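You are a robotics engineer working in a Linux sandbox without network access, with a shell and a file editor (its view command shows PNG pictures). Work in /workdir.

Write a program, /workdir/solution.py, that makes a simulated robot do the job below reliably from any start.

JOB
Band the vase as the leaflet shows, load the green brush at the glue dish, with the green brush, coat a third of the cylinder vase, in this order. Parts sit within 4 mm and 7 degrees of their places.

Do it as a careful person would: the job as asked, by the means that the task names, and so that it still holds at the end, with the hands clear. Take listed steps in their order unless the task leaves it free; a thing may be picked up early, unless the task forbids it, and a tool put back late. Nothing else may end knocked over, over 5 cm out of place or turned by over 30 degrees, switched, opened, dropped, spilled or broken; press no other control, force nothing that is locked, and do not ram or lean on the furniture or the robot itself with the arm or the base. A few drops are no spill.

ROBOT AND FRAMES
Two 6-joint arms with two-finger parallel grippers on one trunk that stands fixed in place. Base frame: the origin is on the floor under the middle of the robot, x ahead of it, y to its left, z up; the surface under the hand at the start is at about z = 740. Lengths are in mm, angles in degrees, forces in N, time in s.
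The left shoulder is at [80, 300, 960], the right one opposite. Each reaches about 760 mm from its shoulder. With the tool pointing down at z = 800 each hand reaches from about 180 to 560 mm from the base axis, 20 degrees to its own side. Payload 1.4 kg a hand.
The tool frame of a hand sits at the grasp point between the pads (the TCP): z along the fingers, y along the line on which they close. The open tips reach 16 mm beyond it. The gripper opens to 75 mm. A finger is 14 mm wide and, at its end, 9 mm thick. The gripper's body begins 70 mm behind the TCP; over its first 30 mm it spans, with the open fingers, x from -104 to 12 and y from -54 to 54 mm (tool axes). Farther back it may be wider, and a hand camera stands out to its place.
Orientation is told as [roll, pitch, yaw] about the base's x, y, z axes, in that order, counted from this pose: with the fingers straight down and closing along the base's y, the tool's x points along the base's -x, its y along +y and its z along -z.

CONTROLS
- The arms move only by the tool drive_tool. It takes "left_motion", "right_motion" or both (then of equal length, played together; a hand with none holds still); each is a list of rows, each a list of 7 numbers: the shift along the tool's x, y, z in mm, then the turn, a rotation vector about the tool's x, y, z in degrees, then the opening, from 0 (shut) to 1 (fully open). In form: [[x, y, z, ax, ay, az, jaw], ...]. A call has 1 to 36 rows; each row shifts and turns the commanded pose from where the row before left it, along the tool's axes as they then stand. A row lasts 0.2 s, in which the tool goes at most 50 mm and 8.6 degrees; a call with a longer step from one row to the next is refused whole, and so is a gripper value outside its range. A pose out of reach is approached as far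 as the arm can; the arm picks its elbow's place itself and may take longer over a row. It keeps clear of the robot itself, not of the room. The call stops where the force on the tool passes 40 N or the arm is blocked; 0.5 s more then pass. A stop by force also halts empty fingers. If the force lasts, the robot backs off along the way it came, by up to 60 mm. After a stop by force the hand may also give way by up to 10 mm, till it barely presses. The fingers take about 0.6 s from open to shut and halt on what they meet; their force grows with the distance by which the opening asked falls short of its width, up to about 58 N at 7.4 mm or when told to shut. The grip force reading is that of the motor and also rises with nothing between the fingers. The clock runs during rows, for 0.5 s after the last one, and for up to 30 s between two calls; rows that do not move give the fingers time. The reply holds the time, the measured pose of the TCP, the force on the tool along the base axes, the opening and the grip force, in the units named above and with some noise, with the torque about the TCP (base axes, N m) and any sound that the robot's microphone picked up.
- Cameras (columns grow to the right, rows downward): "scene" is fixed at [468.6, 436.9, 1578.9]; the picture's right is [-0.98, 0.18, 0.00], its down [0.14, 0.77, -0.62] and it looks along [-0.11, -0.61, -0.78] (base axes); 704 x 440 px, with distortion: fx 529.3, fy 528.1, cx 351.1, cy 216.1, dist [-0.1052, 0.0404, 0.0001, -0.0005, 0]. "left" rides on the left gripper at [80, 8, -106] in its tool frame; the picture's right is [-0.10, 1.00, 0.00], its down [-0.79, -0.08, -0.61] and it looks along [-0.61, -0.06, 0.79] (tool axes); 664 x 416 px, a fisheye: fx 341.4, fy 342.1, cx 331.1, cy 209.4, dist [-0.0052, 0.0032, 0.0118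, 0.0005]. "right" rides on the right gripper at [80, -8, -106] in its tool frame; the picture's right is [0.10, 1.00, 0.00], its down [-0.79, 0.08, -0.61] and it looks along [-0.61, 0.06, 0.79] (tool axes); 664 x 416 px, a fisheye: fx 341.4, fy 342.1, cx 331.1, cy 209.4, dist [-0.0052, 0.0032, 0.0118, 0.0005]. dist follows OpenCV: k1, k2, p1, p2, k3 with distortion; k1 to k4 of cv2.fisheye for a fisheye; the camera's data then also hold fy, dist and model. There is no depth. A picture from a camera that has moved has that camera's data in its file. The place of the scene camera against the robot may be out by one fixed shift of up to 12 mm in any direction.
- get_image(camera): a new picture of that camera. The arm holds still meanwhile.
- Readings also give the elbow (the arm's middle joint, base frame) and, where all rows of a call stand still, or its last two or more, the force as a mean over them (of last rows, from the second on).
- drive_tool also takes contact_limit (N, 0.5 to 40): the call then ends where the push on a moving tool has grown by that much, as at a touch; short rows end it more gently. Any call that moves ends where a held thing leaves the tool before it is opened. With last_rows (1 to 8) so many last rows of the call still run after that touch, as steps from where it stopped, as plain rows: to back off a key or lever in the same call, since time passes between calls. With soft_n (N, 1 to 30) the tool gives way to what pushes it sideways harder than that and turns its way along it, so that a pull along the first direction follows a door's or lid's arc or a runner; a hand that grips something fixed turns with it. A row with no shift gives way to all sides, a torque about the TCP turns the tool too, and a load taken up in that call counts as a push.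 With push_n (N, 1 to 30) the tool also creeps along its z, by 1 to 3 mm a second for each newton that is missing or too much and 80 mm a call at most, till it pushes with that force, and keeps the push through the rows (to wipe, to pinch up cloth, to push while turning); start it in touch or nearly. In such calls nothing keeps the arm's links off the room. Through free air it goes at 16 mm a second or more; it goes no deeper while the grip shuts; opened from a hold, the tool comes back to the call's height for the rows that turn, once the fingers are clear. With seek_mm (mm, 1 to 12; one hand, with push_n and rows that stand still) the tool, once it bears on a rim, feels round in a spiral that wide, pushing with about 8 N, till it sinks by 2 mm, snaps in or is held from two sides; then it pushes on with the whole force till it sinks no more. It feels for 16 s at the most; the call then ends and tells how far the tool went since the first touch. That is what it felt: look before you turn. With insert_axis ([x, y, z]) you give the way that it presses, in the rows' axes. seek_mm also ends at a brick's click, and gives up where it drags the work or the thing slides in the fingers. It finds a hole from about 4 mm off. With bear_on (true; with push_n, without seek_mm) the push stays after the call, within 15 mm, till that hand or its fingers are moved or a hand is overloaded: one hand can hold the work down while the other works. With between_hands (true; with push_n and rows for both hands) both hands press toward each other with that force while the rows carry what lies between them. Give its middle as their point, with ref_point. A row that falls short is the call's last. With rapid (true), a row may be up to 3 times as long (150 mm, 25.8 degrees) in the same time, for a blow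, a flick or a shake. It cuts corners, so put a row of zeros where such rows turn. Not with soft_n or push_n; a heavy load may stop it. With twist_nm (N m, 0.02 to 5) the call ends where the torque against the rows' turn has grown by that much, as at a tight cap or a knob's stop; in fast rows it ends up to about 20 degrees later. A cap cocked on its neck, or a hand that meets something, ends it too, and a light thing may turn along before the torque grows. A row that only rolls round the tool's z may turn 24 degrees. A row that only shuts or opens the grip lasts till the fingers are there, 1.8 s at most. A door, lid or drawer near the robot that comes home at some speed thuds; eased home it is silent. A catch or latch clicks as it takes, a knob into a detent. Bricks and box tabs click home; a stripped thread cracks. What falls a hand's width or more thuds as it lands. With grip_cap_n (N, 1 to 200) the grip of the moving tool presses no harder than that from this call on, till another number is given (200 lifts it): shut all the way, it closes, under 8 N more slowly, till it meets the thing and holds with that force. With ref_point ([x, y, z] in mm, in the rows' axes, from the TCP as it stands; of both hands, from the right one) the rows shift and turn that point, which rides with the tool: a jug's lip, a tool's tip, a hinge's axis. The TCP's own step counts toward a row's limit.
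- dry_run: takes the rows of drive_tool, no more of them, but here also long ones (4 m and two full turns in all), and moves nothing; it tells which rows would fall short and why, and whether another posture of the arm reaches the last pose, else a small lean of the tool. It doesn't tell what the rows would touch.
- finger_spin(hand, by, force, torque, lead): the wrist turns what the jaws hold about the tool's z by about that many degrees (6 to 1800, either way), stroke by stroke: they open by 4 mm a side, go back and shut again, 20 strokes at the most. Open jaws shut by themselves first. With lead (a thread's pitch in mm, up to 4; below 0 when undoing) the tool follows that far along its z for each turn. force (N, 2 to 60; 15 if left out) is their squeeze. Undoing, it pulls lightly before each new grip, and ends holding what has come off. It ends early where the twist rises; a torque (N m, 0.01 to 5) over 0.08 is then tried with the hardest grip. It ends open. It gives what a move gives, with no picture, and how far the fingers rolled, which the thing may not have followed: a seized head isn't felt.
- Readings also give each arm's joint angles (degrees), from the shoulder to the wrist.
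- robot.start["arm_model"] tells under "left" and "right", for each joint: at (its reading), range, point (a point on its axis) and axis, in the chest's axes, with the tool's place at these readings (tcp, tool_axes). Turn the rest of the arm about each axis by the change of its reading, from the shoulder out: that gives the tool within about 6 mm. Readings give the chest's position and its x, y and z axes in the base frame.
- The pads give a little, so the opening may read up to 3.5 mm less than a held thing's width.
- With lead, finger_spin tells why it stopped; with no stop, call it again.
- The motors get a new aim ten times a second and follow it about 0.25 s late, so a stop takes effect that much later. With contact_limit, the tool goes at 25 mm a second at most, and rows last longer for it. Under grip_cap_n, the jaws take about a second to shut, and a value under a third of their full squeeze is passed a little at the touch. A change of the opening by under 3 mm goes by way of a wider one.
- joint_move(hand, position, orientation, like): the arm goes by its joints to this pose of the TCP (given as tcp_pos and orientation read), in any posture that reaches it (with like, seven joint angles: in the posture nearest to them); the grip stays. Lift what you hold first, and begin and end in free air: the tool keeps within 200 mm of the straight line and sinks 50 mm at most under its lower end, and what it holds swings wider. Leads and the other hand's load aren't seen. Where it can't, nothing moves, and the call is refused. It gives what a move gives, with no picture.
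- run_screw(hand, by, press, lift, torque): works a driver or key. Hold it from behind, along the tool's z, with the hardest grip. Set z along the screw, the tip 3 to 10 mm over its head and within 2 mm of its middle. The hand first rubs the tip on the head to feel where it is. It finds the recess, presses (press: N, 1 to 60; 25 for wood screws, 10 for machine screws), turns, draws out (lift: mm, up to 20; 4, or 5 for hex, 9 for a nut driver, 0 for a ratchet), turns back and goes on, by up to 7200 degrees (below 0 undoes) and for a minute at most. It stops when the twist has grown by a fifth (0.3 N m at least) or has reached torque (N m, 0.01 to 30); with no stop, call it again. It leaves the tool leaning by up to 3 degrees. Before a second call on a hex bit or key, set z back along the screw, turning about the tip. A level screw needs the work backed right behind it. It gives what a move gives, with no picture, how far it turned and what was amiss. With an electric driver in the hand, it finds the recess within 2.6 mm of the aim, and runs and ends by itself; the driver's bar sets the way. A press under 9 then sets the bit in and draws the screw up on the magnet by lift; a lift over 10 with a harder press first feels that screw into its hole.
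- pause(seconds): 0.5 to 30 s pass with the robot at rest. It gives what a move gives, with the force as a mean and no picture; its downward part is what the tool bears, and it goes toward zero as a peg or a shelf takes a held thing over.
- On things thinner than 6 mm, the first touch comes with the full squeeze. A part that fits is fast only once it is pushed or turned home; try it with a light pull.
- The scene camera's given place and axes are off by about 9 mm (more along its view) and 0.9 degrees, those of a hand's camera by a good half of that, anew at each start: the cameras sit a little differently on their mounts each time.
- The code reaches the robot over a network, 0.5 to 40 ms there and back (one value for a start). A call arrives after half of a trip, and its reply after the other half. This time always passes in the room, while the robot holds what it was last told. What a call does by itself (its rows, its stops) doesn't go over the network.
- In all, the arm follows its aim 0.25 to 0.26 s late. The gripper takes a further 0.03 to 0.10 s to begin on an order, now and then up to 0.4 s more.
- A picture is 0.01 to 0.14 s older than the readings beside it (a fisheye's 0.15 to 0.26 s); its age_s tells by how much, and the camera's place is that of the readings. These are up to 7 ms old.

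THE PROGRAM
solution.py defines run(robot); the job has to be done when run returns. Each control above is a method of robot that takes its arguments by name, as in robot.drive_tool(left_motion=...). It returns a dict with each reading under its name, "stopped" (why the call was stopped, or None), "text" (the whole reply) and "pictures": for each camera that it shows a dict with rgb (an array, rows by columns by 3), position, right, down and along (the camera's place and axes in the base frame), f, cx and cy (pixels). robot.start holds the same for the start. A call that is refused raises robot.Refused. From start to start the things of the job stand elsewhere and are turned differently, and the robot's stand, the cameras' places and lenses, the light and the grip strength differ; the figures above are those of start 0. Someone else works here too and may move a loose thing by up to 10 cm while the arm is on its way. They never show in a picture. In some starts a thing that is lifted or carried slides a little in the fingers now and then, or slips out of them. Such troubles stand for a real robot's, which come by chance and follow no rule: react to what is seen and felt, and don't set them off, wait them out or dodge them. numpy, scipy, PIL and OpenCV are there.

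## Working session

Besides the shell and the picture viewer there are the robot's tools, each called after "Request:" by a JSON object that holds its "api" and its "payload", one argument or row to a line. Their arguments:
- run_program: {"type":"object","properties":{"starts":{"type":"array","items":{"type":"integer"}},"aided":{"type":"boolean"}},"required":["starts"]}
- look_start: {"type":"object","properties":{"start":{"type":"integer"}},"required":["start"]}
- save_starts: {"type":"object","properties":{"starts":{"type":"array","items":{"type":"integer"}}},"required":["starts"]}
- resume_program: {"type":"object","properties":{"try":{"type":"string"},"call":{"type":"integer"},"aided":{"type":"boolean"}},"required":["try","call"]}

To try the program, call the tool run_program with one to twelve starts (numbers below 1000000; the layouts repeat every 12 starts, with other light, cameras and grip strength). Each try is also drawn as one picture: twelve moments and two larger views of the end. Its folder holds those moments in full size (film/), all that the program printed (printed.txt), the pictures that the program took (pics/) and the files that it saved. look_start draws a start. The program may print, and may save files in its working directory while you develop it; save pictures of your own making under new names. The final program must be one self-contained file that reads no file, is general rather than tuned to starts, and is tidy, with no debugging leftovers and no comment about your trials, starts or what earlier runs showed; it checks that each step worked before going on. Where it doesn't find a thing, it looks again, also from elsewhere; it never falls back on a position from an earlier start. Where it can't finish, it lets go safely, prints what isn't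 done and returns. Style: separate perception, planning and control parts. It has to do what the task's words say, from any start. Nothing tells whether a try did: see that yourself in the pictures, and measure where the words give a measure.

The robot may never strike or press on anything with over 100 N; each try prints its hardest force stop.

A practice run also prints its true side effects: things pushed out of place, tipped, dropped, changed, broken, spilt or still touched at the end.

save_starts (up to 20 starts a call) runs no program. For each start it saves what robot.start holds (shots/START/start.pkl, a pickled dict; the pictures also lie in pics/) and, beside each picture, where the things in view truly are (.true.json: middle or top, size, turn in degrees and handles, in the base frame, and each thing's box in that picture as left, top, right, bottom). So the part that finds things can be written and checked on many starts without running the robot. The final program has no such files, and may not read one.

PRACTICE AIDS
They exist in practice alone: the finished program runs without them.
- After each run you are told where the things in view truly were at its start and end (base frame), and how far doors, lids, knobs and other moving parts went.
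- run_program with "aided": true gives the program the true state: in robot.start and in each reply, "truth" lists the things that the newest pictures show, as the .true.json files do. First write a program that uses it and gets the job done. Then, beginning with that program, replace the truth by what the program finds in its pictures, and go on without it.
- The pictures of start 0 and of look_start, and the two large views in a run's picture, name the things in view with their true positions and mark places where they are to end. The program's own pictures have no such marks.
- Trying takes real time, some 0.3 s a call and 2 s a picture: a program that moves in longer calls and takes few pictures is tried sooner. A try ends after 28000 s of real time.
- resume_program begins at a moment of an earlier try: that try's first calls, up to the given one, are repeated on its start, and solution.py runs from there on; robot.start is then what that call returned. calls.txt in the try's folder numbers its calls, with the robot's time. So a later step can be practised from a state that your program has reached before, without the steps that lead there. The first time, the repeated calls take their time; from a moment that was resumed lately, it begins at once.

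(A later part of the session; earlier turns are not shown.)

```bash
cd /workdir && cat exp/debug.py tools/mk.sh tools/lg.sh tools/dry.py tools/dry_moved.py; cat tools/edit.py
```

```text
# ---------------------------------------------------------------- debugging harness
import pickle, copyreg, os, time, functools, traceback
np.set_printoptions(precision=2, suppress=True, linewidth=220)
RESUME = None; PEEK = False; STOP_AFTER = None
class _P(pickle.Pickler):
    def persistent_id(s, o):
        if isinstance(o, Kind): return 'K' + o.name
        if isinstance(o, Logged): return 'robot'
        if isinstance(o, type) and o.__module__ == Job.__module__: return 'C' + o.__name__
def dump(o, f):
    with open(f, 'wb') as h: _P(h).dump(o)
class Logged:
    def __init__(s, robot): s.robot = robot; s.start = robot.start; s.Refused = robot.Refused; s.count = 0; s.t = 0; s.truth = {}; s.last = robot.start; s.pics = 0
    def __getattr__(s, name):
        def call(**kw):
            r = getattr(s.robot, name)(**kw); s.count += 1; s.t = r.get('time_s', s.t); s.last = r
            for t in r.get('truth') or []: s.truth[t['name']] = t
            if r.get('stopped'): log('STOP', r['stopped'])
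            if 'out of reach' in r.get('text', ''): log('SHORT', ' | '.join(l for l in r['text'].splitlines() if not l.startswith(('left_', 'right_', 'chest'))))
            if name == 'drive_tool' and any(w in r.get('text', '') for w in ('thud', 'sound', 'click')): log('SOUND', [l for l in r['text'].splitlines() if 'thud' in l or 'sound' in l])
            return r
        return call
import json; MOVES = open('moves.jsonl', 'w')
R = None; DEPTH = [0]; SHOTS = []; LOG = open('log.txt', 'w')
def brief(v):
    if isinstance(v, Kind): return v.name
    if isinstance(v, Stroke): return f'S{v.azimuth}/{v.grazing}/{v.slope}'
    if isinstance(v, Match): return f'M({brief(v.pose)} s{v.support:.2f} n{v.seen})'
    if isinstance(v, View): return f'V{getattr(v, "n", "")}'
    if isinstance(v, np.ndarray) and v.shape == (4, 4): return f'<{v[0,3]:.1f},{v[1,3]:.1f},{v[2,3]:.1f} t{min(tilt_of(v), 180 - tilt_of(v)):.1f} y{heading(v[:3,0]):.0f}>'
    if isinstance(v, np.ndarray): return str(v) if v.size <= 8 else f'arr{v.shape}'
    if isinstance(v, float): return f'{v:.2f}'
    if isinstance(v, (list, tuple)): return '(' + ' '.join(map(brief, v[:8])) + ')'
    if isinstance(v, dict): return '{' + ' '.join(f'{brief(k)}:{brief(x)}' for k, x in v.items()) + '}'
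    if isinstance(v, (str, int, bool, type(None), np.bool_)): return str(v)
    if isinstance(v, Grasp): return f'Grasp({v.hand} tilt{180 - tilt_of(v.in_hand):.0f} {v.in_hand[:3,3]} off{v.stand_off:.0f} open{v.opening:.0f})'
    return type(v).__name__
def log(*a): print(f'{R.count:4d} {R.t:6.1f} ' + ' ' * DEPTH[0] + ' '.join(map(brief, a)), file=LOG, flush=True)
def trace(owner, name, enter=False, after=None, args=True):
    f = getattr(owner, name) if not isinstance(owner, dict) else owner[name]
    @functools.wraps(f)
    def g(*a, **k):
        shown = [x for x in a if not isinstance(x, (Worker, Scene, Approach, Space))] if args else []
        if enter: log('>', name, *shown)
        DEPTH[0] += 1; t = time.process_time()
        try: r = f(*a, **k)
        finally: DEPTH[0] -= 1
        t = time.process_time() - t
        if not enter or r is not None: log(name, *([] if enter else shown), '=', r, *(after(*a) if after else []), *([f'cpu{t:.1f}'] if t > 1 and not enter else []))
        return r
    owner.__setitem__(name, g) if isinstance(owner, dict) else setattr(owner, name, g)
def truth_of(*names):
    return [f"{k.split()[0][:4]}:{t['centre']}t{t['tilt']}" for k, t in R.truth.items() if any(n in k for n in names)]
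_look = Worker.look
def look(self, camera, learn=True):
    v = _look(self, camera, learn); v.n = len(SHOTS)
    SHOTS.append(dict(n=R.count, cam=camera, pose=v.pose, postures={h: vars(a.posture) for h, a in self.arms.items()}, tools={h: self.tool(h) for h in HANDS}, truth=R.last.get('truth'), label='',
                      places={k.name: p for k, p in self.scene.places.items()}, held={h: (a.held.name, a.in_hand) for h, a in self.arms.items() if a.held}, board=self.calibration.board))
    log('look', camera, v, *(truth_of(*[a.held.name.split()[0] if a.held is not VASE else 'cylinder' for a in self.arms.values() if a.held], 'cylinder', 'pedestal') if R.truth and not learn else []))
    return v
Worker.look = look
_learn = Calibration.learn
def learn(self, view):
    ok = _learn(self, view)
    if not ok: log('  (board not matched)')
    return ok
Calibration.learn = learn
def install():
    for n in ('locate', 'take', 'seat', 'set_down', 'recover', 'line_up', 'watch', 'withdraw', 'release', 'begin', 'close_on', 'hand_over', 'load', 'examine', 'dip', 'brush_stripe', 'put_brush_back', 'inspect', 'insert', 'back_out', 'take_brush', 'move', 'pick_up_brush', 'lay_brush', 'put_away') + tuple(globals().get('MORE', ())):
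        if hasattr(Job, n): trace(Job, n, enter=True)
    for n in ('go', 'slide'): trace(Worker, n, after=lambda s, h, T, *a: ['err', difference(s.tool(h), np.reshape(T, (-1, 4, 4))[-1]), 'q', s.arms[h].joints.round()])
    trace(Worker, 'nudge'); trace(Worker, 'lower'); trace(Arm, 'grip', after=lambda s, *a: [s.opening])
    trace(Scene, 'find', after=lambda s, *a: [s.places]); trace(Scene, 'check_seat', after=lambda s, v, k, *a: [s.places.get(k)]); trace(Scene, 'in_hand'); trace(Approach, 'measure')
    trace(Calibration, 'settle_board', after=lambda s, *a: [s.board]); trace(Scene, 'confirm', after=lambda s, v, k, *a: [s.places.get(k)]); trace(Calibration, 'find_mount', after=lambda s, *a: [s.mount_support], args=False)
    g = globals()
    for n in ('search', 'plan_grasp', 'find_board', 'plan_handover', 'plan_dip', 'bristle_tint', 'plan_sweep', 'plan_showing', 'plan_laying', 'cross_grasps', 'slip_between') + tuple(g.get('MORE_FUNCTIONS', ())):
        if n != 'best_arrival': trace(g, n, args=False)
    _press = Painter.press_at
    def press_at(self, stroke, height, way):
        r = _press(self, stroke, height, way); p = local(self.scene.places[VASE], self.tip(self.tool('left'))[:3, 3])
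        log('PRESS', stroke.azimuth, stroke.grazing, stroke.slope, height, 'sunk', VASE.radius - length(p[:2]), 'z', p[2], 'az', heading(self.tip(self.tool('left'))[:3, 3] - self.scene.places[VASE][:3, 3]) % 360)
        if PEEK:
            self.look('left', learn=False); b, v = (next(t for k, t in R.truth.items() if n in k) for n in ('green', 'cylinder'))
            along = self.tip(self.tool('left'))[:3, 0]; tip = np.array(b['centre']) + 106 * (direction(b['yaw']) * length(along[:2]) + along[2] * Z) - v['centre']
            log('TRUE', f"az {heading(tip) % 360:.0f} r {length(tip[:2]):.1f} z {tip[2] + 72.5:.0f} vase yaw {v['yaw']} tilt {v['tilt']} own az {(heading(tip) - v['yaw']) % 360:.0f} graze {wrap(b['yaw'] - heading(tip)):.0f}")
        return r
    Painter.press_at = press_at
    trace(Coat, 'reckon', after=lambda s, *a: [vars(s)]); trace(Coat, 'refill', after=lambda s, *a: [vars(s)])
    _tint = g['bristle_tint']
    def tint(view, brush):
        log('RAW', view.sample(view.rgb, view.project(carry(brush, box_points(range(86, 102), range(-5, 6), [0])))).mean(0) * view.white, view.white); return _tint(view, brush)
    g['bristle_tint'] = tint
    _follow = Arm.follow
    def follow(self, path, speed=210.0, free=True):
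        b, x = self.bias, self.extra_friction; turning = self.timed(path, speed)[1][-1]; _follow(self, path, speed, free)
        print(json.dumps(dict(n=R.count, hand=self.hand, speed=speed, free=free, held=self.held and self.held.name, **{k: np.round(v, 3).tolist() for k, v in dict(start=path[0], goal=path[-1], got=self.joints, side=self.side, turning=turning, bias=b, extra=x, command=self.command).items()})), file=MOVES, flush=True)
    Arm.follow = follow
    _align_thing = align_thing
    def at(views, kind, *a, **k):
        m = _align_thing(views, kind, *a, **k); log('.', views, kind, m); return m
    g['align_thing'] = at
    _steps = Job.steps
    def steps(self):
        save(self); dump(self, f'state_{R.count}.pkl'); log('== state saved')
        if STOP_AFTER and STOP_AFTER(self): raise RuntimeError('stop')
        yield from _steps(self)
    Job.steps = steps
def save(job): pickle.dump((SHOTS, [], job.calibration.__dict__), open('shots.pkl', 'wb'))
def load_job(path):
    class U(pickle.Unpickler):
        def persistent_load(s, p): return R if p == 'robot' else globals()[p[1:]] if p[0] == 'C' else next(k for k in KINDS if k.name == p[1:])
    return U(open(path, 'rb')).load()
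def upgrade(job):
    if not hasattr(job.scene, 'seated'):
        job.scene.seated = {k for k in SEATS}
        for k, seat in SEATS.items(): job.scene.places[k] = job.scene.places[seat.base] @ pose(position=seat.rest * Z)
    if 'sweeps' not in vars(getattr(job, 'coat', job)): job.coat = Coat()
    for k, v in dict(coat=Coat(), brush_home=None, showing=None, examined_opening=None, dip_depth=0.0, setbacks=0, inspected=False).items(): vars(job).setdefault(k, v)
    vars(job.coat).setdefault('spent', None)
    for a in job.arms.values():
        vars(a).setdefault('goal', a.joints); vars(a).setdefault('shunned', [])
        g = a.grasp
        if g is not None and 'widths' not in vars(g):
            g.for_painting = g.hand == 'left' and g.opening == 40
            g.widths = (3.5, 11.0) if g.for_painting else (6.0, 14.0) if a.held is BRUSH else (g.width - 3.5, g.width + 3.5)
            if g.for_painting: g.spread = END_ON_SPREAD
_print = print
def run(robot):
    global R, print
    R = Logged(robot); install()
    def print(*a, **k):
        if 'file' not in k: log('PRINT', *a)
        _print(*a, **k)
    job = None
    try:
        if RESUME:
            job = load_job(RESUME); upgrade(job); R.count = int(RESUME.split('_')[-1][:-4])
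        else:
            job = Job(R); job.begin()
        job.work()
    except Exception:
        log(traceback.format_exc()); _print(traceback.format_exc()[-700:])
    finally:
        if job: save(job); log('END', job.scene.places); _print('sim time', R.t, 'calls', R.count, 'pics', len(SHOTS), 'cpu', round(time.process_time()))
#!/bin/bash
# mk.sh 'python lines to append'  -> debug solution.py
cd /workdir; printf '%s\n' "$@" > /tmp/extra.py; python tools/build.py exp/debug.py /tmp/extra.py && python -m pyflakes solution.py 2>/dev/null | head; python -c "compile(open('/workdir/solution.py').read(), 's', 'exec')"
#!/bin/bash
# lg.sh RUN from to [width] : log lines of calls from..to without the match lines
awk -v a=$2 -v b=$3 '$1>=a && $1<=b' /workdir/runs/$1*/log.txt | grep -v "state saved" | { if [ -z "$ALL" ]; then grep -v "^ *[0-9]* *[0-9.]* *\. "; else cat; fi; } | cut -c1-${4:-230}
"""Kinematic dry run of the whole job with perfect perception. dry.py STATE [seed]"""
import sys, os, glob; os.chdir('/tmp')
exec(open(os.environ.get('SOL', '/workdir/solution.py')).read()); R=type('R',(),dict(count=0,t=0,truth={}))()
class Dummy: pass
CALLS=[0]; NOTES=[]
def follow(self, path, speed=210.0, free=True): self.goal = self.joints = path[-1].copy(); self.side = np.zeros(6); CALLS[0] += 1
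Arm.follow = follow
Arm.wait = lambda s, rows=2: None
def grip(s, opening): s.jaw = opening; s.opening = opening if opening else float(np.mean(s.grasp.widths))
Arm.grip = grip
def wiggle(s, j, a): s.joints = s.joints.copy(); s.joints[j] = a
Arm.wiggle = wiggle
def ts(s, a): s.joints = s.joints.copy(); s.joints[1] += a
Arm.turn_shoulder = ts
Worker.look = lambda s, camera, learn=True: Dummy()
Scene.confirm = lambda s, v, k, spread=None: True
Scene.in_hand = lambda s, v, k, tool, guess, spread: guess
Scene.from_aside = lambda s, v, p, k, guess, spread: (v, guess)
def check_seat(s, v, k, *a): s.places[k] = s.places[SEATS[k].base] @ pose(position=SEATS[k].rest * Z); s.seated.add(k); return True
Scene.check_seat = check_seat
def measure(s, views, tool, doubt):
    part = tool @ s.seen['left'][0]; base = s.scene.places[s.seat.base]
    return carry(base, s.seat.mouth * Z) - part[:3, 3], turn_between(part[:3, 2], base[:3, 2])
Approach.measure = measure
GLUE=[0.0]; JOB=[None]
def bristle_tint(view, brush): return -0.9 + (0 if JOB[0].coat.dry is None else 0.87 * (1 - 0.172 * 0.085 * len(JOB[0].coat.unreckoned)) * GLUE[0])
_dip = Painter.dip
def dip(s): _dip(s); GLUE[0] = 1
Painter.dip = dip
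def note(*a): NOTES.append(' '.join(map(brief, a)))
def wrap_(owner, name, f):
    g = owner[name] if isinstance(owner, dict) else getattr(owner, name)
    def h(*a, **k):
        t = time.process_time(); r = g(*a, **k); f(r, time.process_time() - t, *a); return r
    owner.__setitem__(name, h) if isinstance(owner, dict) else setattr(owner, name, h)
G = globals()
wrap_(Builder, 'take', lambda r, t, s, k, g: note('take', k.name[:4], g.hand[0], f't{180 - tilt_of(g.in_hand):.0f} o{g.opening:.0f} d{g.dislike:.0f}'))
wrap_(Builder, 'set_down', lambda r, t, s, *a: note('set'))
wrap_(Builder, 'watch', lambda r, t, s, h, p, *a: note(f'watch d{length((s.tool(h) @ s.calibration.mount[h])[:3,3] - p):.0f}'))
wrap_(G, 'plan_handover', lambda r, t, *a: note('hand', None if r is None else local(JOB[0].calibration.board, r[0][:3, 3]).round(), f'{t:.0f}s'))
wrap_(G, 'plan_showing', lambda r, t, *a: note('show', None if r is None else local(JOB[0].calibration.board, r[0][:3, 3]).round(), f'{t:.0f}s'))
wrap_(G, 'plan_sweep', lambda r, t, *a: note('sweep', len(r)))
wrap_(G, 'plan_laying', lambda r, t, *a: note('lay', None if r is None else f'{length((r - JOB[0].brush_home)[:2, 3]):.0f} dz{(r - JOB[0].brush_home)[2, 3]:.0f} sl{math.degrees(math.asin(r[2, 0])):.0f}'))
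def fresh(path):
    job = load_job(path); upgrade(job); JOB[0] = job; GLUE[0] = 0; NOTES.clear(); CALLS[0] = 0
    job.coat = Coat(); job.setbacks = 0
    for a in job.arms.values(): a.side = np.zeros(6)
    return job
def go(job):
    global print
    t = time.process_time(); keep = dict(job.scene.places)
    def locate():
        for k in job.missing(): job.scene.places[k] = job.scene.traces.get(k, keep.get(k))
    job.locate = locate
    def print(*a): note(*a) if not a[0].startswith(('The vase', 'By the')) else None
    try: job.work()
    except Exception: note(traceback.format_exc())
    print = _print
    return f'{"OK " if job.inspected else "BAD"} sb{job.setbacks} calls{CALLS[0]} cpu{time.process_time() - t:.0f} | ' + ' | '.join(NOTES)
STATES = {0:'033_start60/state_14',1:'033_start61/state_14',2:'033_start62/state_14',3:'033_start63/state_14',4:'033_start64/state_15',5:'033_start65/state_14',6:'033_start66/state_14',7:'033_start67/state_23',8:'033_start68/state_14',9:'033_start69/state_14',10:'033_start70/state_14'}
if __name__ == '__main__' and len(sys.argv) > 1:
    for k in sys.argv[1:]:
        job = fresh(f'/workdir/runs/{STATES[int(k)]}.pkl')
        print(k, job.missing() and [m.name for m in job.missing()] or '', go(job), flush=True)
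import sys; ARGS = sys.argv[1:]; sys.argv = sys.argv[:1]
exec(open('/workdir/tools/dry.py').read())
def moved(job, rng, kind):
    board = job.calibration.board; old = job.scene.places[kind]
    for _ in range(500):
        p = old[:3, 3] + rng.uniform(40, 100) * direction(rng.uniform(0, 360))
        if kind.radius: new = standing(board, p[None], kind.radius)[0]
        else:
            new = flat_pose(*on_ground(board, p[None])[0], heading(old[:3, 0]) + rng.uniform(-25, 25))
            pts = carry(new, BRUSH.balls[:, :3] if kind is BRUSH else box_points((-32, 32), (-64, 64), [0]))
            if np.ptp(on_ground(board, pts)[:, 2]) > 0: continue
            if kind is BRUSH: new[2, 3] += 5.4
        pts = carry(new, kind.balls[:, :3] if kind.balls is not None else box_points((-32, 0, 32), (-64, -32, 0, 32, 64), [8]))
        rad = kind.balls[:, 3] if kind.balls is not None else 0
        if tilt_of(new) > 0.5 or local(board, pts)[:, 1].min() < -145: continue
        if min((s.distance(pts) - rad).min() for s in job.scene.solids([kind])) > 8:
            job.scene.places[kind] = new; return f'{kind.name}->{new[:2, 3].round()} b{local(board, new[:3, 3])[:2].round()}'
for seed in range(int(ARGS[0]), int(ARGS[1])):
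    rng = np.random.default_rng(seed); k = seed % 11; kind = [VASE, WIDE_BAND, LIPPED_BAND, BRUSH, PEDESTAL, DISH, BRUSH][seed % 7]
    job = fresh(f'/workdir/runs/{STATES[k]}.pkl'); what = moved(job, rng, kind)
    _print(seed, k, what, go(job), flush=True)
def sub(p, a, b, n=1):
    p = p if p.startswith('/') else '/workdir/src/' + p
    s=open(p).read(); assert s.count(a)>=1, (p,a); open(p,'w').write(s.replace(a,b) if n==0 else s.replace(a,b,n))
```

```bash
cd /workdir && cp -r src /tmp/src_ctx3 && cat src/35_shapes.py | sed -n 1,260p
```

```text
# ======================================================================================
# Perception: what the things look like
# ======================================================================================

TABLE_Z = 740.0
BOARD_Z, BOARD_HALF, BOARD_RIM = 748.0, np.array([200.0, 110.0]), 2.2


def finger_shape(hand, opening):
    """The fingers' outline as the hand's camera sees it, in the tool frame."""
    outer = np.array([(7.5, 2.1, 13.4), (7.5, 6.8, -12.7), (7.5, 22.5, -50.5)])
    inner = np.array([(0.1, 0, 15.4), (-4.1, 0, 15.2), (-16.4, 0, 1.6), (-43.1, 0, -39.0)])
    tip = np.array([(7.5, 0.3, 13.7), (7.5, 1.7, 13.7)])
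    style = dict(change=BRIGHTER, contrast=0.04)
    lines = []
    for side in (-1, 1):
        for corners, counts, outward in ((outer, (12, 24), side * Y), (inner, (4, 12, 10), -side * Y), (tip, (3,), Z)):
            corners = (corners + opening / 2 * Y) * [1, side, 1]
            lines += [Outline.line(a, b, count, outward, **style) for a, b, count in zip(corners, corners[1:], counts)]
    side = SIDE[hand]
    lines.append(Outline.line((7.5, side * (opening / 2 - 15), -63.9), (7.5, side * (opening / 2 - 30), -63.9), 8, Z, **style))
    lines.append(Outline.line((0.6, -side, -70.55), (0.6, -13 * side, -70.55), 8, Z, **style))
    outline = Outline.join(lines)
    return lambda eye: outline


def rectangle_sides(half):
    corners = np.c_[np.multiply(half, [[1, 1], [-1, 1], [-1, -1], [1, -1]]), np.zeros(4)]
    return [(a, b, np.cross(unit(b - a), Z)) for a, b in zip(corners, np.roll(corners, -1, axis=0))]


def board_shape(eye):
    """The board's far edges against the table and the near edges of its felt; the frame is on its top."""
    lines = []
    for a, b, outward in rectangle_sides(BOARD_HALF):
        count = int(length(b - a) / 6)
        if (eye - a) @ outward > -0.1 * eye[2]:
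            inset = BOARD_RIM * outward
            lines.append(Outline.line(a - inset, b - inset, count, outward, change=-BLUER, contrast=0.015))
        else:
            lines.append(Outline.line(a, b, count, outward, change=unit(BRIGHTER - BLUER), contrast=0.04))
    return Outline.join(lines)


NEAR, FAR, ROUND = (0, 80), (80, 180), (0, 180)


def circle(eye, radius, z, count, arc=ROUND, **style):
    """A circle about z, or the part of it that lies between two angles from the eye's side."""
    turns = (np.arange(count) + 0.5) / count * 360 - 180
    angles = (heading(eye) + turns[(abs(turns) >= arc[0]) & (abs(turns) <= arc[1])]) * RAD
    outward = np.c_[np.cos(angles), np.sin(angles), np.zeros(len(angles))]
    return Outline.of(radius * outward + z * Z, np.cross(Z, outward), outward, **style)


def flanks(eye, radius, bottom, top, count, **style):
    """The two lines along which the eye grazes a cylinder about z."""
    spread = math.degrees(math.acos(min(radius / max(math.hypot(eye[0], eye[1]), 1e-6), 1)))
    sides = [direction(heading(eye) + sign * spread) for sign in (-1, 1)]
    return Outline.join(Outline.line(radius * side + bottom * Z, radius * side + top * Z, count, side, keep=spread > 45, **style)
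                        for side in sides)


def elevation_of(eye, z):
    return math.degrees(math.atan2(eye[2] - z, math.hypot(eye[0], eye[1])))


def band_shape(height, rim, bore):
    def shape(eye):
        above = elevation_of(eye, height)
        return Outline.join([
            flanks(eye, 29.5, 2, height - 2, 4 if above > 25 else 8, contrast=0.025),
            circle(eye, 29.5, 0, 36, NEAR, contrast=0.02, keep=above < 68),
            circle(eye, rim, height, 44, NEAR, change=-BRIGHTER, contrast=0.03, keep=above > 8),
            circle(eye, rim, height, 44, FAR if above > 0 else NEAR, contrast=0.03),
            circle(eye, bore, height, 44, change=BRIGHTER, contrast=0.03, keep=above > 14)])
    return shape


def vase_shape(eye):
    above = elevation_of(eye, 145)
    glass = dict(change=unit(BRIGHTER + BLUER), contrast=0.02)
    return Outline.join([
        flanks(eye, 25.1, 3, 142, 24, **glass),
        circle(eye, 24.3, 0, 40, NEAR if elevation_of(eye, 0) > 0 else FAR, contrast=0.015),
        circle(eye, 22.0, 8.7, 30, NEAR if elevation_of(eye, 8.7) > 0 else FAR, **glass),
        circle(eye, 25.2, 145, 40, FAR if above > 0 else NEAR, contrast=0.015),
        circle(eye, 24.8, 145, 40, NEAR, change=-BRIGHTER, contrast=0.012, keep=above > 8)])


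def pedestal_shape(eye):
    above = elevation_of(eye, 64)
    return Outline.join([
        circle(eye, 51.6, 0, 64, NEAR, contrast=0.015),
        circle(eye, 51.5, 5.9, 64, (80, 125), contrast=0.015),
        flanks(eye, 31.0, 50, 62, 4, contrast=0.015),
        circle(eye, 30.1, 47.7, 30, NEAR, change=BRIGHTER, contrast=0.012),
        circle(eye, 31.2, 64, 44, FAR, contrast=0.015, keep=above > 5),
        circle(eye, 31.2, 64, 44, NEAR, change=-BRIGHTER, contrast=0.012, keep=above > 12),
        circle(eye, 25.1, 64, 44, FAR, change=BRIGHTER, contrast=0.015, keep=above > 18),
        circle(eye, 26.1, 50.6, 44, (115, 180), change=-BRIGHTER, contrast=0.015, keep=above > 25)])


def lathed(sections):
    """Points on a body along x, from its elliptic sections: x, half width and half thickness."""
    angles = np.arange(20) * 18 * RAD
    return (np.array(sections, float)[:, None] * np.c_[np.ones(20), np.cos(angles), np.sin(angles)]).reshape(-1, 3)


def silhouette(eye, bodies, count):
    """The outline that some convex bodies around the origin show together. Each is given by its points and its style."""
    sight = unit(-eye)
    side = unit(np.cross(sight, X + 1e-3 * Y))

    def flat(points):
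        return ((points - eye) @ np.c_[side, np.cross(sight, side)] / ((points - eye) @ sight)[:, None]).astype(np.float32)

    hulls = [points[cv2.convexHull(flat(points), returnPoints=False)[:, 0]] for points, _ in bodies]
    spans = [np.linalg.norm(unit(np.roll(hull, -1, axis=0) - eye) - unit(hull - eye), axis=1) ** 0.7 for hull in hulls]
    spacing, outlines = sum(span.sum() for span in spans) / count, []
    for hull, span, (_, style) in zip(hulls, spans, bodies):
        ends = np.cumsum(span)
        marks = np.arange(spacing / 2, ends[-1], spacing)
        edge = np.searchsorted(ends, marks)
        along = (np.roll(hull, -1, axis=0) - hull)[edge]
        points = hull[edge] + along * (1 - (ends[edge] - marks) / span[edge])[:, None]
        outward = unit(np.cross(along, points - eye))
        others = [flat(other) for other in hulls if other is not hull]
        clear = [all(cv2.pointPolygonTest(other, point.tolist(), False) < 0 for other in others) for point in flat(points + 0.3 * outward)]
        outlines.append(Outline.of(points, unit(along), outward, keep=np.array(clear, bool), **style))
    return Outline.join(outlines)


HANDLE = lathed([(x, radius, radius) for x, radius in ((-106.2, 0.9), (-104.2, 2.2), (-69, 3.62), (-29, 4.92), (11, 5.58), (43.2, 4.9))])
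FERRULE = lathed([(43.2, 4.35, 4.35), (80.3, 9.6, 2.2)])
BRISTLES = lathed([(80.3, 9.6, 2.2), (94, 10.9, 2.2), (106.2, 10.1, 0.8)])
BRUSH_TIP, BRUSH_HALF_WIDTH, HANDLE_RADIUS = 106.0, 10.0, 5.4


def brush_shape(eye):
    """The brush, with x toward its bristles and z across their flat face."""
    across = unit(np.cross(X, eye))
    collar = 43.2 * X + 4.5 * np.cross(across, X)
    end_on = abs(unit(eye - collar)[0]) > 0.85
    plain = dict(contrast=0.02)
    green, gold = (plain, plain) if end_on else (dict(change=-GREENER, contrast=0.012), dict(change=BLUER, contrast=0.025))
    return Outline.join([silhouette(eye, [(HANDLE, green), (FERRULE, gold), (BRISTLES, plain)], 130),
                         Outline.line(collar - 2.5 * across, collar + 2.5 * across, 5, X, change=-BLUER, contrast=0.025, keep=not end_on)])


def gripper_shape(hand, opening):
    """The front part of a hand's fingers as another camera sees it, in the tool frame."""
    def shape(eye):
        outline = silhouette(eye, [(hull, dict(change=BRIGHTER, contrast=0.03)) for hull in gripper_hulls(hand, opening)[:4]], 160)
        return outline.only(outline.points[:, 2] > -45)
    return shape


GLUE_HALF, GLUE_CORNER, GLUE_LEVEL = np.array([28.7, 57.7]), 18.4, 9.6
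DISH_HALF, DISH_HEIGHT = np.array([32.0, 64.0]), 26.0


def dish_shape(eye):
    """The edge of the glue, which is bluer than the glass around it."""
    style = dict(change=-unit(BLUER + 0.25 * BRIGHTER), contrast=0.012)
    lines = []
    for a, b, outward in rectangle_sides(GLUE_HALF - GLUE_CORNER):
        corner = np.array([direction(heading(outward) + angle) for angle in (12, 34, 56, 78)])
        out = GLUE_CORNER * outward + GLUE_LEVEL * Z
        lines += [Outline.line(a + out, b + out, round(length(b - a) / 4), outward, **style),
                  Outline.of(b + GLUE_CORNER * corner + GLUE_LEVEL * Z, np.cross(Z, corner), corner, **style)]
    return Outline.join(lines)


LEAFLET_HALF_WIDTH, LEAFLET_LENGTH = 210.0, 297.0
LEAFLET_SHEET = pose(turn(61 * X), (0, 0, 6))


def leaflet_shape(eye):
    """The sheet's edges, its ruled lines and its one large round figure; the frame is under its lower edge."""
    w, h = LEAFLET_HALF_WIDTH, LEAFLET_LENGTH
    lines = [Outline.line((-w, 0, 0), (w, 0, 0), 40, -Y, change=-BRIGHTER, contrast=0.03),
             Outline.line((-w, h, 0), (w, h, 0), 20, Y, change=-BRIGHTER, contrast=0.03),
             Outline.line((-200, 140, 0), (200, 140, 0), 30, Y, contrast=0.015),
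             *(Outline.line((x, 8, 0), (x, 265, 0), 20, X, contrast=0.015) for x in (-w, -68, 68, w))]
    figure = circle(X, 51.5, 0, 30, change=BRIGHTER, contrast=0.03)
    return Outline.join([*lines, figure.at(pose(position=(135, 65, 0)))]).at(LEAFLET_SHEET)


@dataclass(eq=False)
class Kind:
    """What is known of a thing beforehand. A round thing's frame is at the middle of its foot, with z up its axis."""
    name: str
    shape: Callable
    solids: list
    radius: float = 0.0
    height: float = 0.0
    balls: np.ndarray = None
    weight: float = 0.0
    grip_width: float = 0.0

    def middle(self, frame):
        return carry(frame, self.height / 2 * Z)


def ball_ring(radius, z, size, count):
    return np.array([(*(radius * direction(angle) + z * Z), size) for angle in np.arange(count) * 360 / count])


PEDESTAL = Kind("pedestal", pedestal_shape, [drum(52, 0, 11), drum(32, 0, 18), drum(20, 0, 48), drum(31.5, 47, 64)], 52, 64,
                np.vstack([ball_ring(46, 6, 6, 14), ball_ring(22, 55, 9, 8)]), 4.3, 62.0)
VASE = Kind("vase", vase_shape, [drum(25, 0, 145)], 25, 145,
            np.vstack([ball_row((0, 0, 25, 25), (0, 0, 120, 25), 5), ball_ring(18, 7, 7, 8), ball_ring(18, 138, 7, 8)]), 2.0, 49.4)
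WIDE_BAND = Kind("wide band", band_shape(20, 29.5, 26.5), [drum(29, 0, 20)], 29, 20, ball_ring(20, 10, 10, 8), 0.3, 55.8)
LIPPED_BAND = Kind("lipped band", band_shape(16, 28.6, 21.5), [drum(29, 0, 16)], 29, 16, ball_ring(21, 8, 8, 8), 0.3, 55.8)
BRUSH = Kind("brush", brush_shape, [block((-106, -5, -5), (60, 5, 5)), block((60, -10, -4), (106, 10, 4))],
             balls=np.vstack([ball_row((-102, 0, 0, 4), (55, 0, 0, 6), 12), ball_row((70, 0, 0, 8), (98, 0, 0, 9), 3)]), weight=0.15)
DISH = Kind("glue dish", dish_shape, [block((*-DISH_HALF, 0), (*DISH_HALF, DISH_HEIGHT))])
LEAFLET = Kind("leaflet", leaflet_shape, [block((-212, -8, -50), (212, 299, 1)).at(LEAFLET_SHEET), block((-212, 60, 0), (212, 192, 100)),
                                          block((-212, 120, 0), (212, 192, 220))])
BOARD_SOLIDS = [block((*-BOARD_HALF, -8), (*BOARD_HALF, 0)), block((-82, -100, 0), (-68, -60, 24)), block((18, -100, 0), (32, -60, 24))]
BRUSH_ON_RESTS = pose(position=(-12, -80, 23))
KINDS = (LEAFLET, PEDESTAL, VASE, WIDE_BAND, LIPPED_BAND, BRUSH, DISH)
SCREENS = {PEDESTAL: drum(31, 48, 63), WIDE_BAND: drum(30, 0, 20), LIPPED_BAND: drum(30, 0, 16)}


@dataclass
class Seat:
    """Where a part belongs on its base: the heights there at which its foot enters and comes to rest,
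    and by how much it may miss the mouth."""
    base: Kind
    mouth: float
    rest: float
    slack: float


SEATS = {VASE: Seat(PEDESTAL, 64, 50, 1.5), WIDE_BAND: Seat(VASE, 145, 14, 0.8), LIPPED_BAND: Seat(VASE, 145, 132, 0.8)}


def shape_among(kinds, places):
    """The outline of some things as one shape, in the first one's frame, less what the others hide of it."""
    to_first = inverse(places[kinds[0]])

    def shape(eye):
        outlines = []
        for kind in kinds:
            frame = to_first @ places[kind]
            outline = kind.shape(local(frame, eye)).at(frame)
            sights = outline.points[:, None] + unit(eye - outline.points)[:, None] * np.arange(3, 100, 4)[:, None]
            for other in SCREENS.keys() & places.keys() - {kind}:
                clear = SCREENS[other].at(to_first @ places[other]).distance(sights).min(axis=1) > 0
                outline, sights = outline.only(clear), sights[clear]
            outlines.append(outline)
        return Outline.join(outlines)
    return shape
```

```bash
cd /workdir && cat src/10_geometry.py src/12_solids.py; cat tools/roll.py; cat /tmp/t2.py
```

```text
# ======================================================================================
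# Geometry
# ======================================================================================

X, Y, Z = np.eye(3)
RAD = math.pi / 180


def unit(v):
    v = np.asarray(v, float)
    return v / np.maximum(np.linalg.norm(v, axis=-1, keepdims=True), 1e-9)


def dot(a, b):
    return np.einsum("...k,...k", a, b)


def length(v):
    return float(np.linalg.norm(v))


def turn(vector):
    """Rotation matrix of a rotation vector."""
    return cv2.Rodrigues(np.asarray(vector, float) * RAD)[0]


def turn_vector(rotation):
    return Rotation.from_matrix(rotation).as_rotvec(degrees=True)


def turn_between(a, b):
    """Rotation vector of the shortest turn that takes direction a to direction b."""
    return unit(np.cross(a, b)) * angle_between(a, b)


def angle_between(a, b):
    return math.degrees(math.atan2(length(np.cross(a, b)), float(np.dot(a, b))))


def heading(v):
    return math.degrees(math.atan2(v[1], v[0]))


def direction(yaw):
    return np.array([math.cos(yaw * RAD), math.sin(yaw * RAD), 0.0])


def wrap(angle):
    return (angle + 180) % 360 - 180


def pose(rotation=np.eye(3), position=(0, 0, 0)):
    matrix = np.eye(4)
    matrix[:3, :3] = rotation
    matrix[:3, 3] = position
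    return matrix


def flat_pose(x, y, z, yaw=0.0):
    return pose(turn(yaw * Z), (x, y, z))


def inverse(frame):
    return pose(frame[:3, :3].T, -frame[:3, :3].T @ frame[:3, 3])


def carry(frame, points):
    """Points given in a frame, in the frame's parent."""
    return np.asarray(points, float) @ frame[:3, :3].T + frame[:3, 3]


def local(frame, points):
    """Points given in a frame's parent, in the frame."""
    return (np.asarray(points, float) - frame[:3, 3]) @ frame[:3, :3]


def shifted(frame, shift):
    return pose(frame[:3, :3], frame[:3, 3] + shift)


def nudged(frame, step):
    """A frame shifted by step[:3] and turned about its own origin by step[3:], in parent axes."""
    return pose(turn(step[3:]) @ frame[:3, :3], frame[:3, 3] + step[:3])


def difference(frame, origin):
    """The step that nudges origin to frame."""
    return np.r_[frame[:3, 3] - origin[:3, 3], turn_vector(frame[:3, :3] @ origin[:3, :3].T)]


def transport(source, target):
    """Matrix that restates a small rigid step about one point as a step about another."""
    matrix = np.eye(6)
    matrix[:3, 3:] = np.cross(np.eye(3), np.asarray(target) - source).T * RAD
    return matrix


def blend(a, b, share):
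    return nudged(a, difference(b, a) * share)


def tilt_of(frame):
    return angle_between(frame[:3, 2], Z)

@dataclass
class Solid:
    """A box, or a cylinder about z with the radius half[0], centred on its frame."""
    frame: np.ndarray
    half: np.ndarray
    round: bool = False
    opaque: bool = True

    def distance(self, points):
        p = np.abs(local(self.frame, points))
        if self.round:
            p = np.stack([np.hypot(p[..., 0], p[..., 1]), np.zeros(p.shape[:-1]), p[..., 2]], -1)
        beyond = p - self.half
        outside = np.maximum(beyond, 0)
        return np.sqrt(dot(outside, outside)) + np.minimum(beyond.max(-1), 0)

    def at(self, frame):
        return replace(self, frame=frame @ self.frame)


def block(low, high):
    return Solid(pose(position=np.add(low, high) / 2), np.subtract(high, low) / 2)


def drum(radius, bottom, top):
    return Solid(pose(position=(bottom + top) / 2 * Z), np.array([radius, radius, (top - bottom) / 2]), True)


# roll.py RUN... : believed against true pose of the brush in the painter's hand
exec(open('/workdir/tools/dev.py').read())
for run in sys.argv[1:]:
    folder = glob.glob(f'/workdir/runs/{run}*')[0]; shots = pickle.load(open(folder + '/shots.pkl', 'rb'))[0]; print('==', run)
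    for k, s in enumerate(shots):
        if s['held'].get('left', ('',))[0] != 'brush' or s['cam'] != 'left': continue
        t = next((t for t in s['truth'] or [] if 'green' in t['name']), None)
        H = s['held']['left'][1]; T = s['tools']['left']; B = T @ H
        roll = math.degrees(math.atan2(H[1, 1], abs(H[0, 1]))) * np.sign(H[0, 1]); piv = math.degrees(math.atan2(-H[0, 0], H[2, 0]))
        if t: print(f"V{k} n{s['n']} open {s['postures']['left']['opening']:.1f} roll {roll:5.0f} pivot {piv:5.1f} tilt {tilt_of(B):4.0f} true {t['tilt']:4} yaw {heading(B[:3,0]):5.0f} true {t['yaw']:5} d {local(T, np.array(t['centre'])) - H[:3,3]} H {H[:3,3]} q {s['postures']['left']['joints'].round()}")
import re,glob,numpy as np
np.set_printoptions(precision=1,suppress=True)
for f in sorted(glob.glob('/workdir/runs/036_*/log.txt')):
    L=[l for l in open(f) if not re.match(r' *\d+ +[\d.]+ +\. ',l)]
    for i,l in enumerate(L):
        if '> dip' in l:
            B=L[i:i+14]; t=''.join(B)
            d=re.findall(r'glue dish None = (\w+) <?([-\d.]+)?,?([-\d.]+)?',t); e=re.findall(r'slide left \(.*err \[(.*?)\] q (\[.*\])',t); p=re.search(r'plan_dip = (.*)',t)
            g=re.findall(r'go left <(.*?) .*err \[(.*?)\]',t)
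            if len(d)>1 and e and d[1][0]=='True':
                mv=np.array(d[1][1:],float)-np.array(d[0][1:],float)
                print(f[-10:-8],l.split()[0],p.group(1)[:32].ljust(32),'go',np.array(g[0][1].split(),float)[:3],'err',np.array(e[0][0].split(),float),e[0][1],'moved',mv)
```

```bash
cd /workdir && sed -n 1,135p src/30_view.py; grep -n "def beyond_board" -A28 src/36_search.py; cat tools/t_side.py
```

```text
# ======================================================================================
# Perception: pictures and outlines
# ======================================================================================

OPPONENT = np.array([[0.33, 0.45, 0.22], [-0.9, 0.0, 0.9], [-0.5, 1.0, -0.5]], np.float32)
ANY, BRIGHTER, BLUER, GREENER = np.zeros(3), X, Y, Z
PIXEL_SPREAD, CHANCE_SUPPORT = 1.0, 0.2


class View:
    """One picture, with its camera's lens and pose and the gradients that outlines are matched to."""

    def __init__(self, picture):
        left, _, right = np.linalg.svd(np.column_stack([picture["right"], picture["down"], picture["along"]]))
        self.given = pose(left @ right, picture["position"])
        self.pose, self.posture = self.given, None
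        self.focal = np.array([picture["f"], picture.get("fy", picture["f"])])
        self.centre = np.array([picture["cx"], picture["cy"]])
        self.lens = np.r_[picture.get("dist", []), np.zeros(5)]
        self.fisheye = picture.get("model") == "fisheye"
        rgb = np.asarray(picture["rgb"], np.float32)
        self.height, self.width = rgb.shape[:2]
        brightness = rgb.min(axis=2)
        low, high = np.percentile(brightness, [86, 98])
        bright = rgb[(brightness >= low) & (brightness <= high)]
        unclipped = bright[bright.max(axis=1) < 252]
        self.white = np.maximum(np.median(unclipped if len(unclipped) > 500 else bright, axis=0), 20)
        self.rgb = cv2.GaussianBlur(rgb / self.white, (0, 0), 0.5)
        self.colour = self.rgb @ OPPONENT.T
        self.colour[..., 1:] = cv2.GaussianBlur(self.colour[..., 1:], (0, 0), 0.9)
        gain = 1 / (8 * np.sqrt(np.maximum(cv2.blur(self.colour[..., 0], (7, 7)), 0.15)))[..., None]
        self.dx = cv2.Sobel(self.colour, cv2.CV_32F, 1, 0) * gain
        self.dy = cv2.Sobel(self.colour, cv2.CV_32F, 0, 1) * gain
        self.free = np.zeros((self.height, self.width), np.uint8)
        self.free[2:-2, 2:-2] = 1
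        self.open_to = np.full((self.height, self.width), 9999, np.float32)

    @property
    def eye(self):
        return self.pose[:3, 3]

    def project(self, points):
        """Pixels of points in the base frame; points out of the lens's field go far outside."""
        p = local(self.pose, points)
        across = np.hypot(p[..., 0], p[..., 1]) + 1e-9
        angle = np.arctan2(across, p[..., 2])
        k = self.lens
        if self.fisheye:
            a = np.minimum(angle, 1.35) ** 2
            plane = p[..., :2] * (angle * (1 + a * (k[0] + a * (k[1] + a * (k[2] + a * k[3])))) / across)[..., None]
        else:
            plane = p[..., :2] * (np.tan(np.minimum(angle, 1.1)) / across)[..., None]
            x, y = plane[..., 0], plane[..., 1]
            r = x * x + y * y
            skew = np.stack([2 * k[2] * x * y + k[3] * (r + 2 * x * x), k[2] * (r + 2 * y * y) + 2 * k[3] * x * y], -1)
            r = np.minimum(r, 1.0)
            plane = plane * (1 + r * (k[0] + r * (k[1] + r * k[4])))[..., None] + skew
        return plane * self.focal + self.centre

    def rays(self, pixels):
        """Unit directions, in the base frame, in which these pixels look."""
        plane = (np.asarray(pixels, float) - self.centre) / self.focal
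        bent = np.linalg.norm(plane, axis=-1) + 1e-9
        true, k = bent, self.lens
        for _ in range(8):
            a = true * true
            true = bent / (1 + a * (k[0] + a * (k[1] + (a * (k[2] + a * k[3]) if self.fisheye else a * k[4]))))
        angle = true if self.fisheye else np.arctan(true)
        ray = np.concatenate([plane * (np.sin(angle) / bent)[..., None], np.cos(angle)[..., None]], -1)
        return ray @ self.pose[:3, :3].T

    def on_level(self, pixels, z):
        rays = self.rays(pixels)
        return self.eye + rays * ((z - self.eye[2]) / np.minimum(rays[..., 2], -1e-3))[..., None]

    def sample(self, image, pixels, smooth=True):
        """Values of an image of this view at pixels of any shape; zero outside of it."""
        flat = np.asarray(pixels, np.float32).reshape(-1, 2)
        count = len(flat)
        grid = np.zeros((count // 1024 + 1, 1024, 2), np.float32)
        grid.reshape(-1, 2)[:count] = flat
        values = cv2.remap(image, grid, None, cv2.INTER_LINEAR if smooth else cv2.INTER_NEAREST)
        return values.reshape(grid.size // 2, -1)[:count].reshape(np.shape(pixels)[:-1] + image.shape[2:])

    def sees(self, points, pixels=None):
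        pixels = self.project(points) if pixels is None else pixels
        offsets = points - self.eye
        return self.sample(self.open_to * self.free, pixels, smooth=False) ** 2 > dot(offsets, offsets)

    def hide(self, points, margin=2):
        """Mark what a convex body covers as not to be looked at."""
        pixels = np.clip(self.project(points), -2000, 2000)
        hull = cv2.convexHull(np.round(pixels).astype(np.int32))
        cv2.fillConvexPoly(self.free, hull, 0)
        cv2.polylines(self.free, [hull], True, 0, 2 * margin + 1)

    def hide_behind_balls(self, balls):
        """Mark what lies behind some balls (x, y, z, radius) as not in sight."""
        seen = local(self.pose, balls[:, :3])
        distances = np.linalg.norm(seen, axis=1)
        radii = 1.15 * self.focal[0] * balls[:, 3] / (distances if self.fisheye else seen[:, 2]) + 1
        pixels = self.project(balls[:, :3])
        for k in np.argsort(-distances):
            if seen[k, 2] > balls[k, 3]:
                cv2.circle(self.open_to, np.round(pixels[k]).astype(int).tolist(), round(radii[k]), float(distances[k]), -1)

    def hide_behind_boxes(self, boxes):
        """Mark what lies behind some boxes as not in sight."""
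        rays = self.rays(np.mgrid[1.5:self.width:4, 1.5:self.height:4].T)
        for box in boxes:
            origin, ways = local(box.frame, self.eye), rays @ box.frame[:3, :3] + 1e-9
            walls = np.array([-box.half - origin, box.half - origin])[:, None, None] / ways
            entering, leaving = walls.min(0).max(-1), walls.max(0).min(-1)
            distances = np.where((entering > 0) & (entering < leaving), entering, 9999).astype(np.float32)
            self.open_to = np.minimum(self.open_to, cv2.resize(distances, self.free.shape[::-1], interpolation=cv2.INTER_NEAREST))

    def edge_strength(self, pixels, normals, change):
        """How much of an edge lies across the normals: of the given change of colour, or of any if that is zero."""
        dx, dy = self.sample(self.dx, pixels), self.sample(self.dy, pixels)
        nx, ny = normals[..., :1].astype(np.float32), normals[..., 1:].astype(np.float32)
        across, along = dx * nx + dy * ny, dy * nx - dx * ny
        any_change = np.sqrt(dot(across, across)) - 0.7 * np.sqrt(dot(along, along))
        this_change = dot(across, change) - 0.7 * np.abs(dot(along, change))
        strength = np.where(change.any(axis=-1), this_change, any_change)
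        return np.maximum(strength, 0) * self.sample(self.free, pixels, smooth=False)


@dataclass
class Outline:
    """Points on a thing's visible edges, in its own frame.

    `change` is how the colour changes toward the side that `outward` points to, and `contrast` is
    the edge strength from which an edge counts as half sure."""
    points: np.ndarray
47:def beyond_board(board, places):
48-    """How far places lie outside the board, and which way."""
49-    on_board = local(board, places)[..., :2]
50-    beyond = (on_board - np.clip(on_board, -BOARD_HALF, BOARD_HALF)) @ board[:3, :2].T
51-    return np.linalg.norm(beyond, axis=-1), unit(beyond)
52-
53-
54-def on_ground(board, places):
55-    return np.c_[places[:, :2], np.where(beyond_board(board, places)[0] > 0, TABLE_Z, BOARD_Z)]
56-
57-
58-def standing(board, places, radius):
59-    """Poses of a round thing that stands at these places: on the board, on the table, or aslant on the board's edge."""
60-    gap, outward = beyond_board(board, places)
61-    slope = np.arcsin((BOARD_Z - TABLE_Z) / (radius + gap)) * ((gap > 0) & (gap < radius))
62-    height = np.where(gap > 0, TABLE_Z + radius * np.sin(slope), BOARD_Z)
63-    return frames_of(turns(np.cross(Z, outward) * slope[:, None] / RAD), np.c_[places[:, :2], height])
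64-
65-
66-def lying(places, yaws):
67-    """Level poses at all these places with all these headings."""
68-    return frames_of(turns(np.outer(yaws, Z)), np.repeat(places[:, None], len(yaws), axis=1)).reshape(-1, 4, 4)
69-
70-
71-def toppled(board, leaflet):
72-    """Poses of the vase lying flat or leaning on the leaflet."""
73-    ground = on_ground(board, level_grid(AREA_LOW, AREA_HIGH, 10.0, TABLE_Z).reshape(-1, 3))
74-    poses = [lying(ground, np.arange(0, 360, 15)) @ pose(turn(90 * Y), (-VASE.height / 2, 0, VASE.radius))]
75-    if leaflet is not None:
__name__ = 'x'; exec(open('/workdir/tools/show.py').read())
import re
def side_views(run):
    folder = glob.glob(f'/workdir/runs/{run}*')[0]; lines = open(folder + '/log.txt').read().splitlines(); out = []; ex = False
    for l in lines:
        if '> examine' in l: ex = True
        m = re.search(r'look right V(\d+)', l)
        if m and ex: out.append(int(m.group(1))); ex = False
        if 'Setback' in l: ex = False
    return views_of(run, out) if out else [], out
if len(sys.argv) > 1 and sys.argv[0].endswith('t_side.py'):
  tiles = []
  for run in sys.argv[1:]:
    for v, n in zip(*side_views(run)):
        tool = v.shot['tools']['left']; P = Posture(**v.shot['postures']['left']); sh = gripper_shape('left', P.opening)
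        m = align([v], sh, tool, (5, 5, 5, 0.6, 0.6, 0.6), 600)
        print(run, n, f's{m.support:.2f} n{m.seen}', difference(m.pose, tool)[:3], 'eye', local(tool, v.eye).round())
        if m.support < 0.36:
            im = canvas(v, 3, 0.6); draw(im, v, sh, m.pose, 3, (0, 0, 255), 1); im = around(im, v, carry(tool, -15 * Z), 3, 62).copy(); cv2.putText(im, f'{run[-2:]} V{n}', (4, 16), 0, 0.55, (0, 255, 255), 1); tiles.append(im)
  tiles = tiles[:16]; tiles += [tiles[0] * 0] * (-len(tiles) % 4)
  cv2.imwrite('/tmp/a.png', np.vstack([np.hstack(tiles[k:k + 4]) for k in range(0, len(tiles), 4)]))
```

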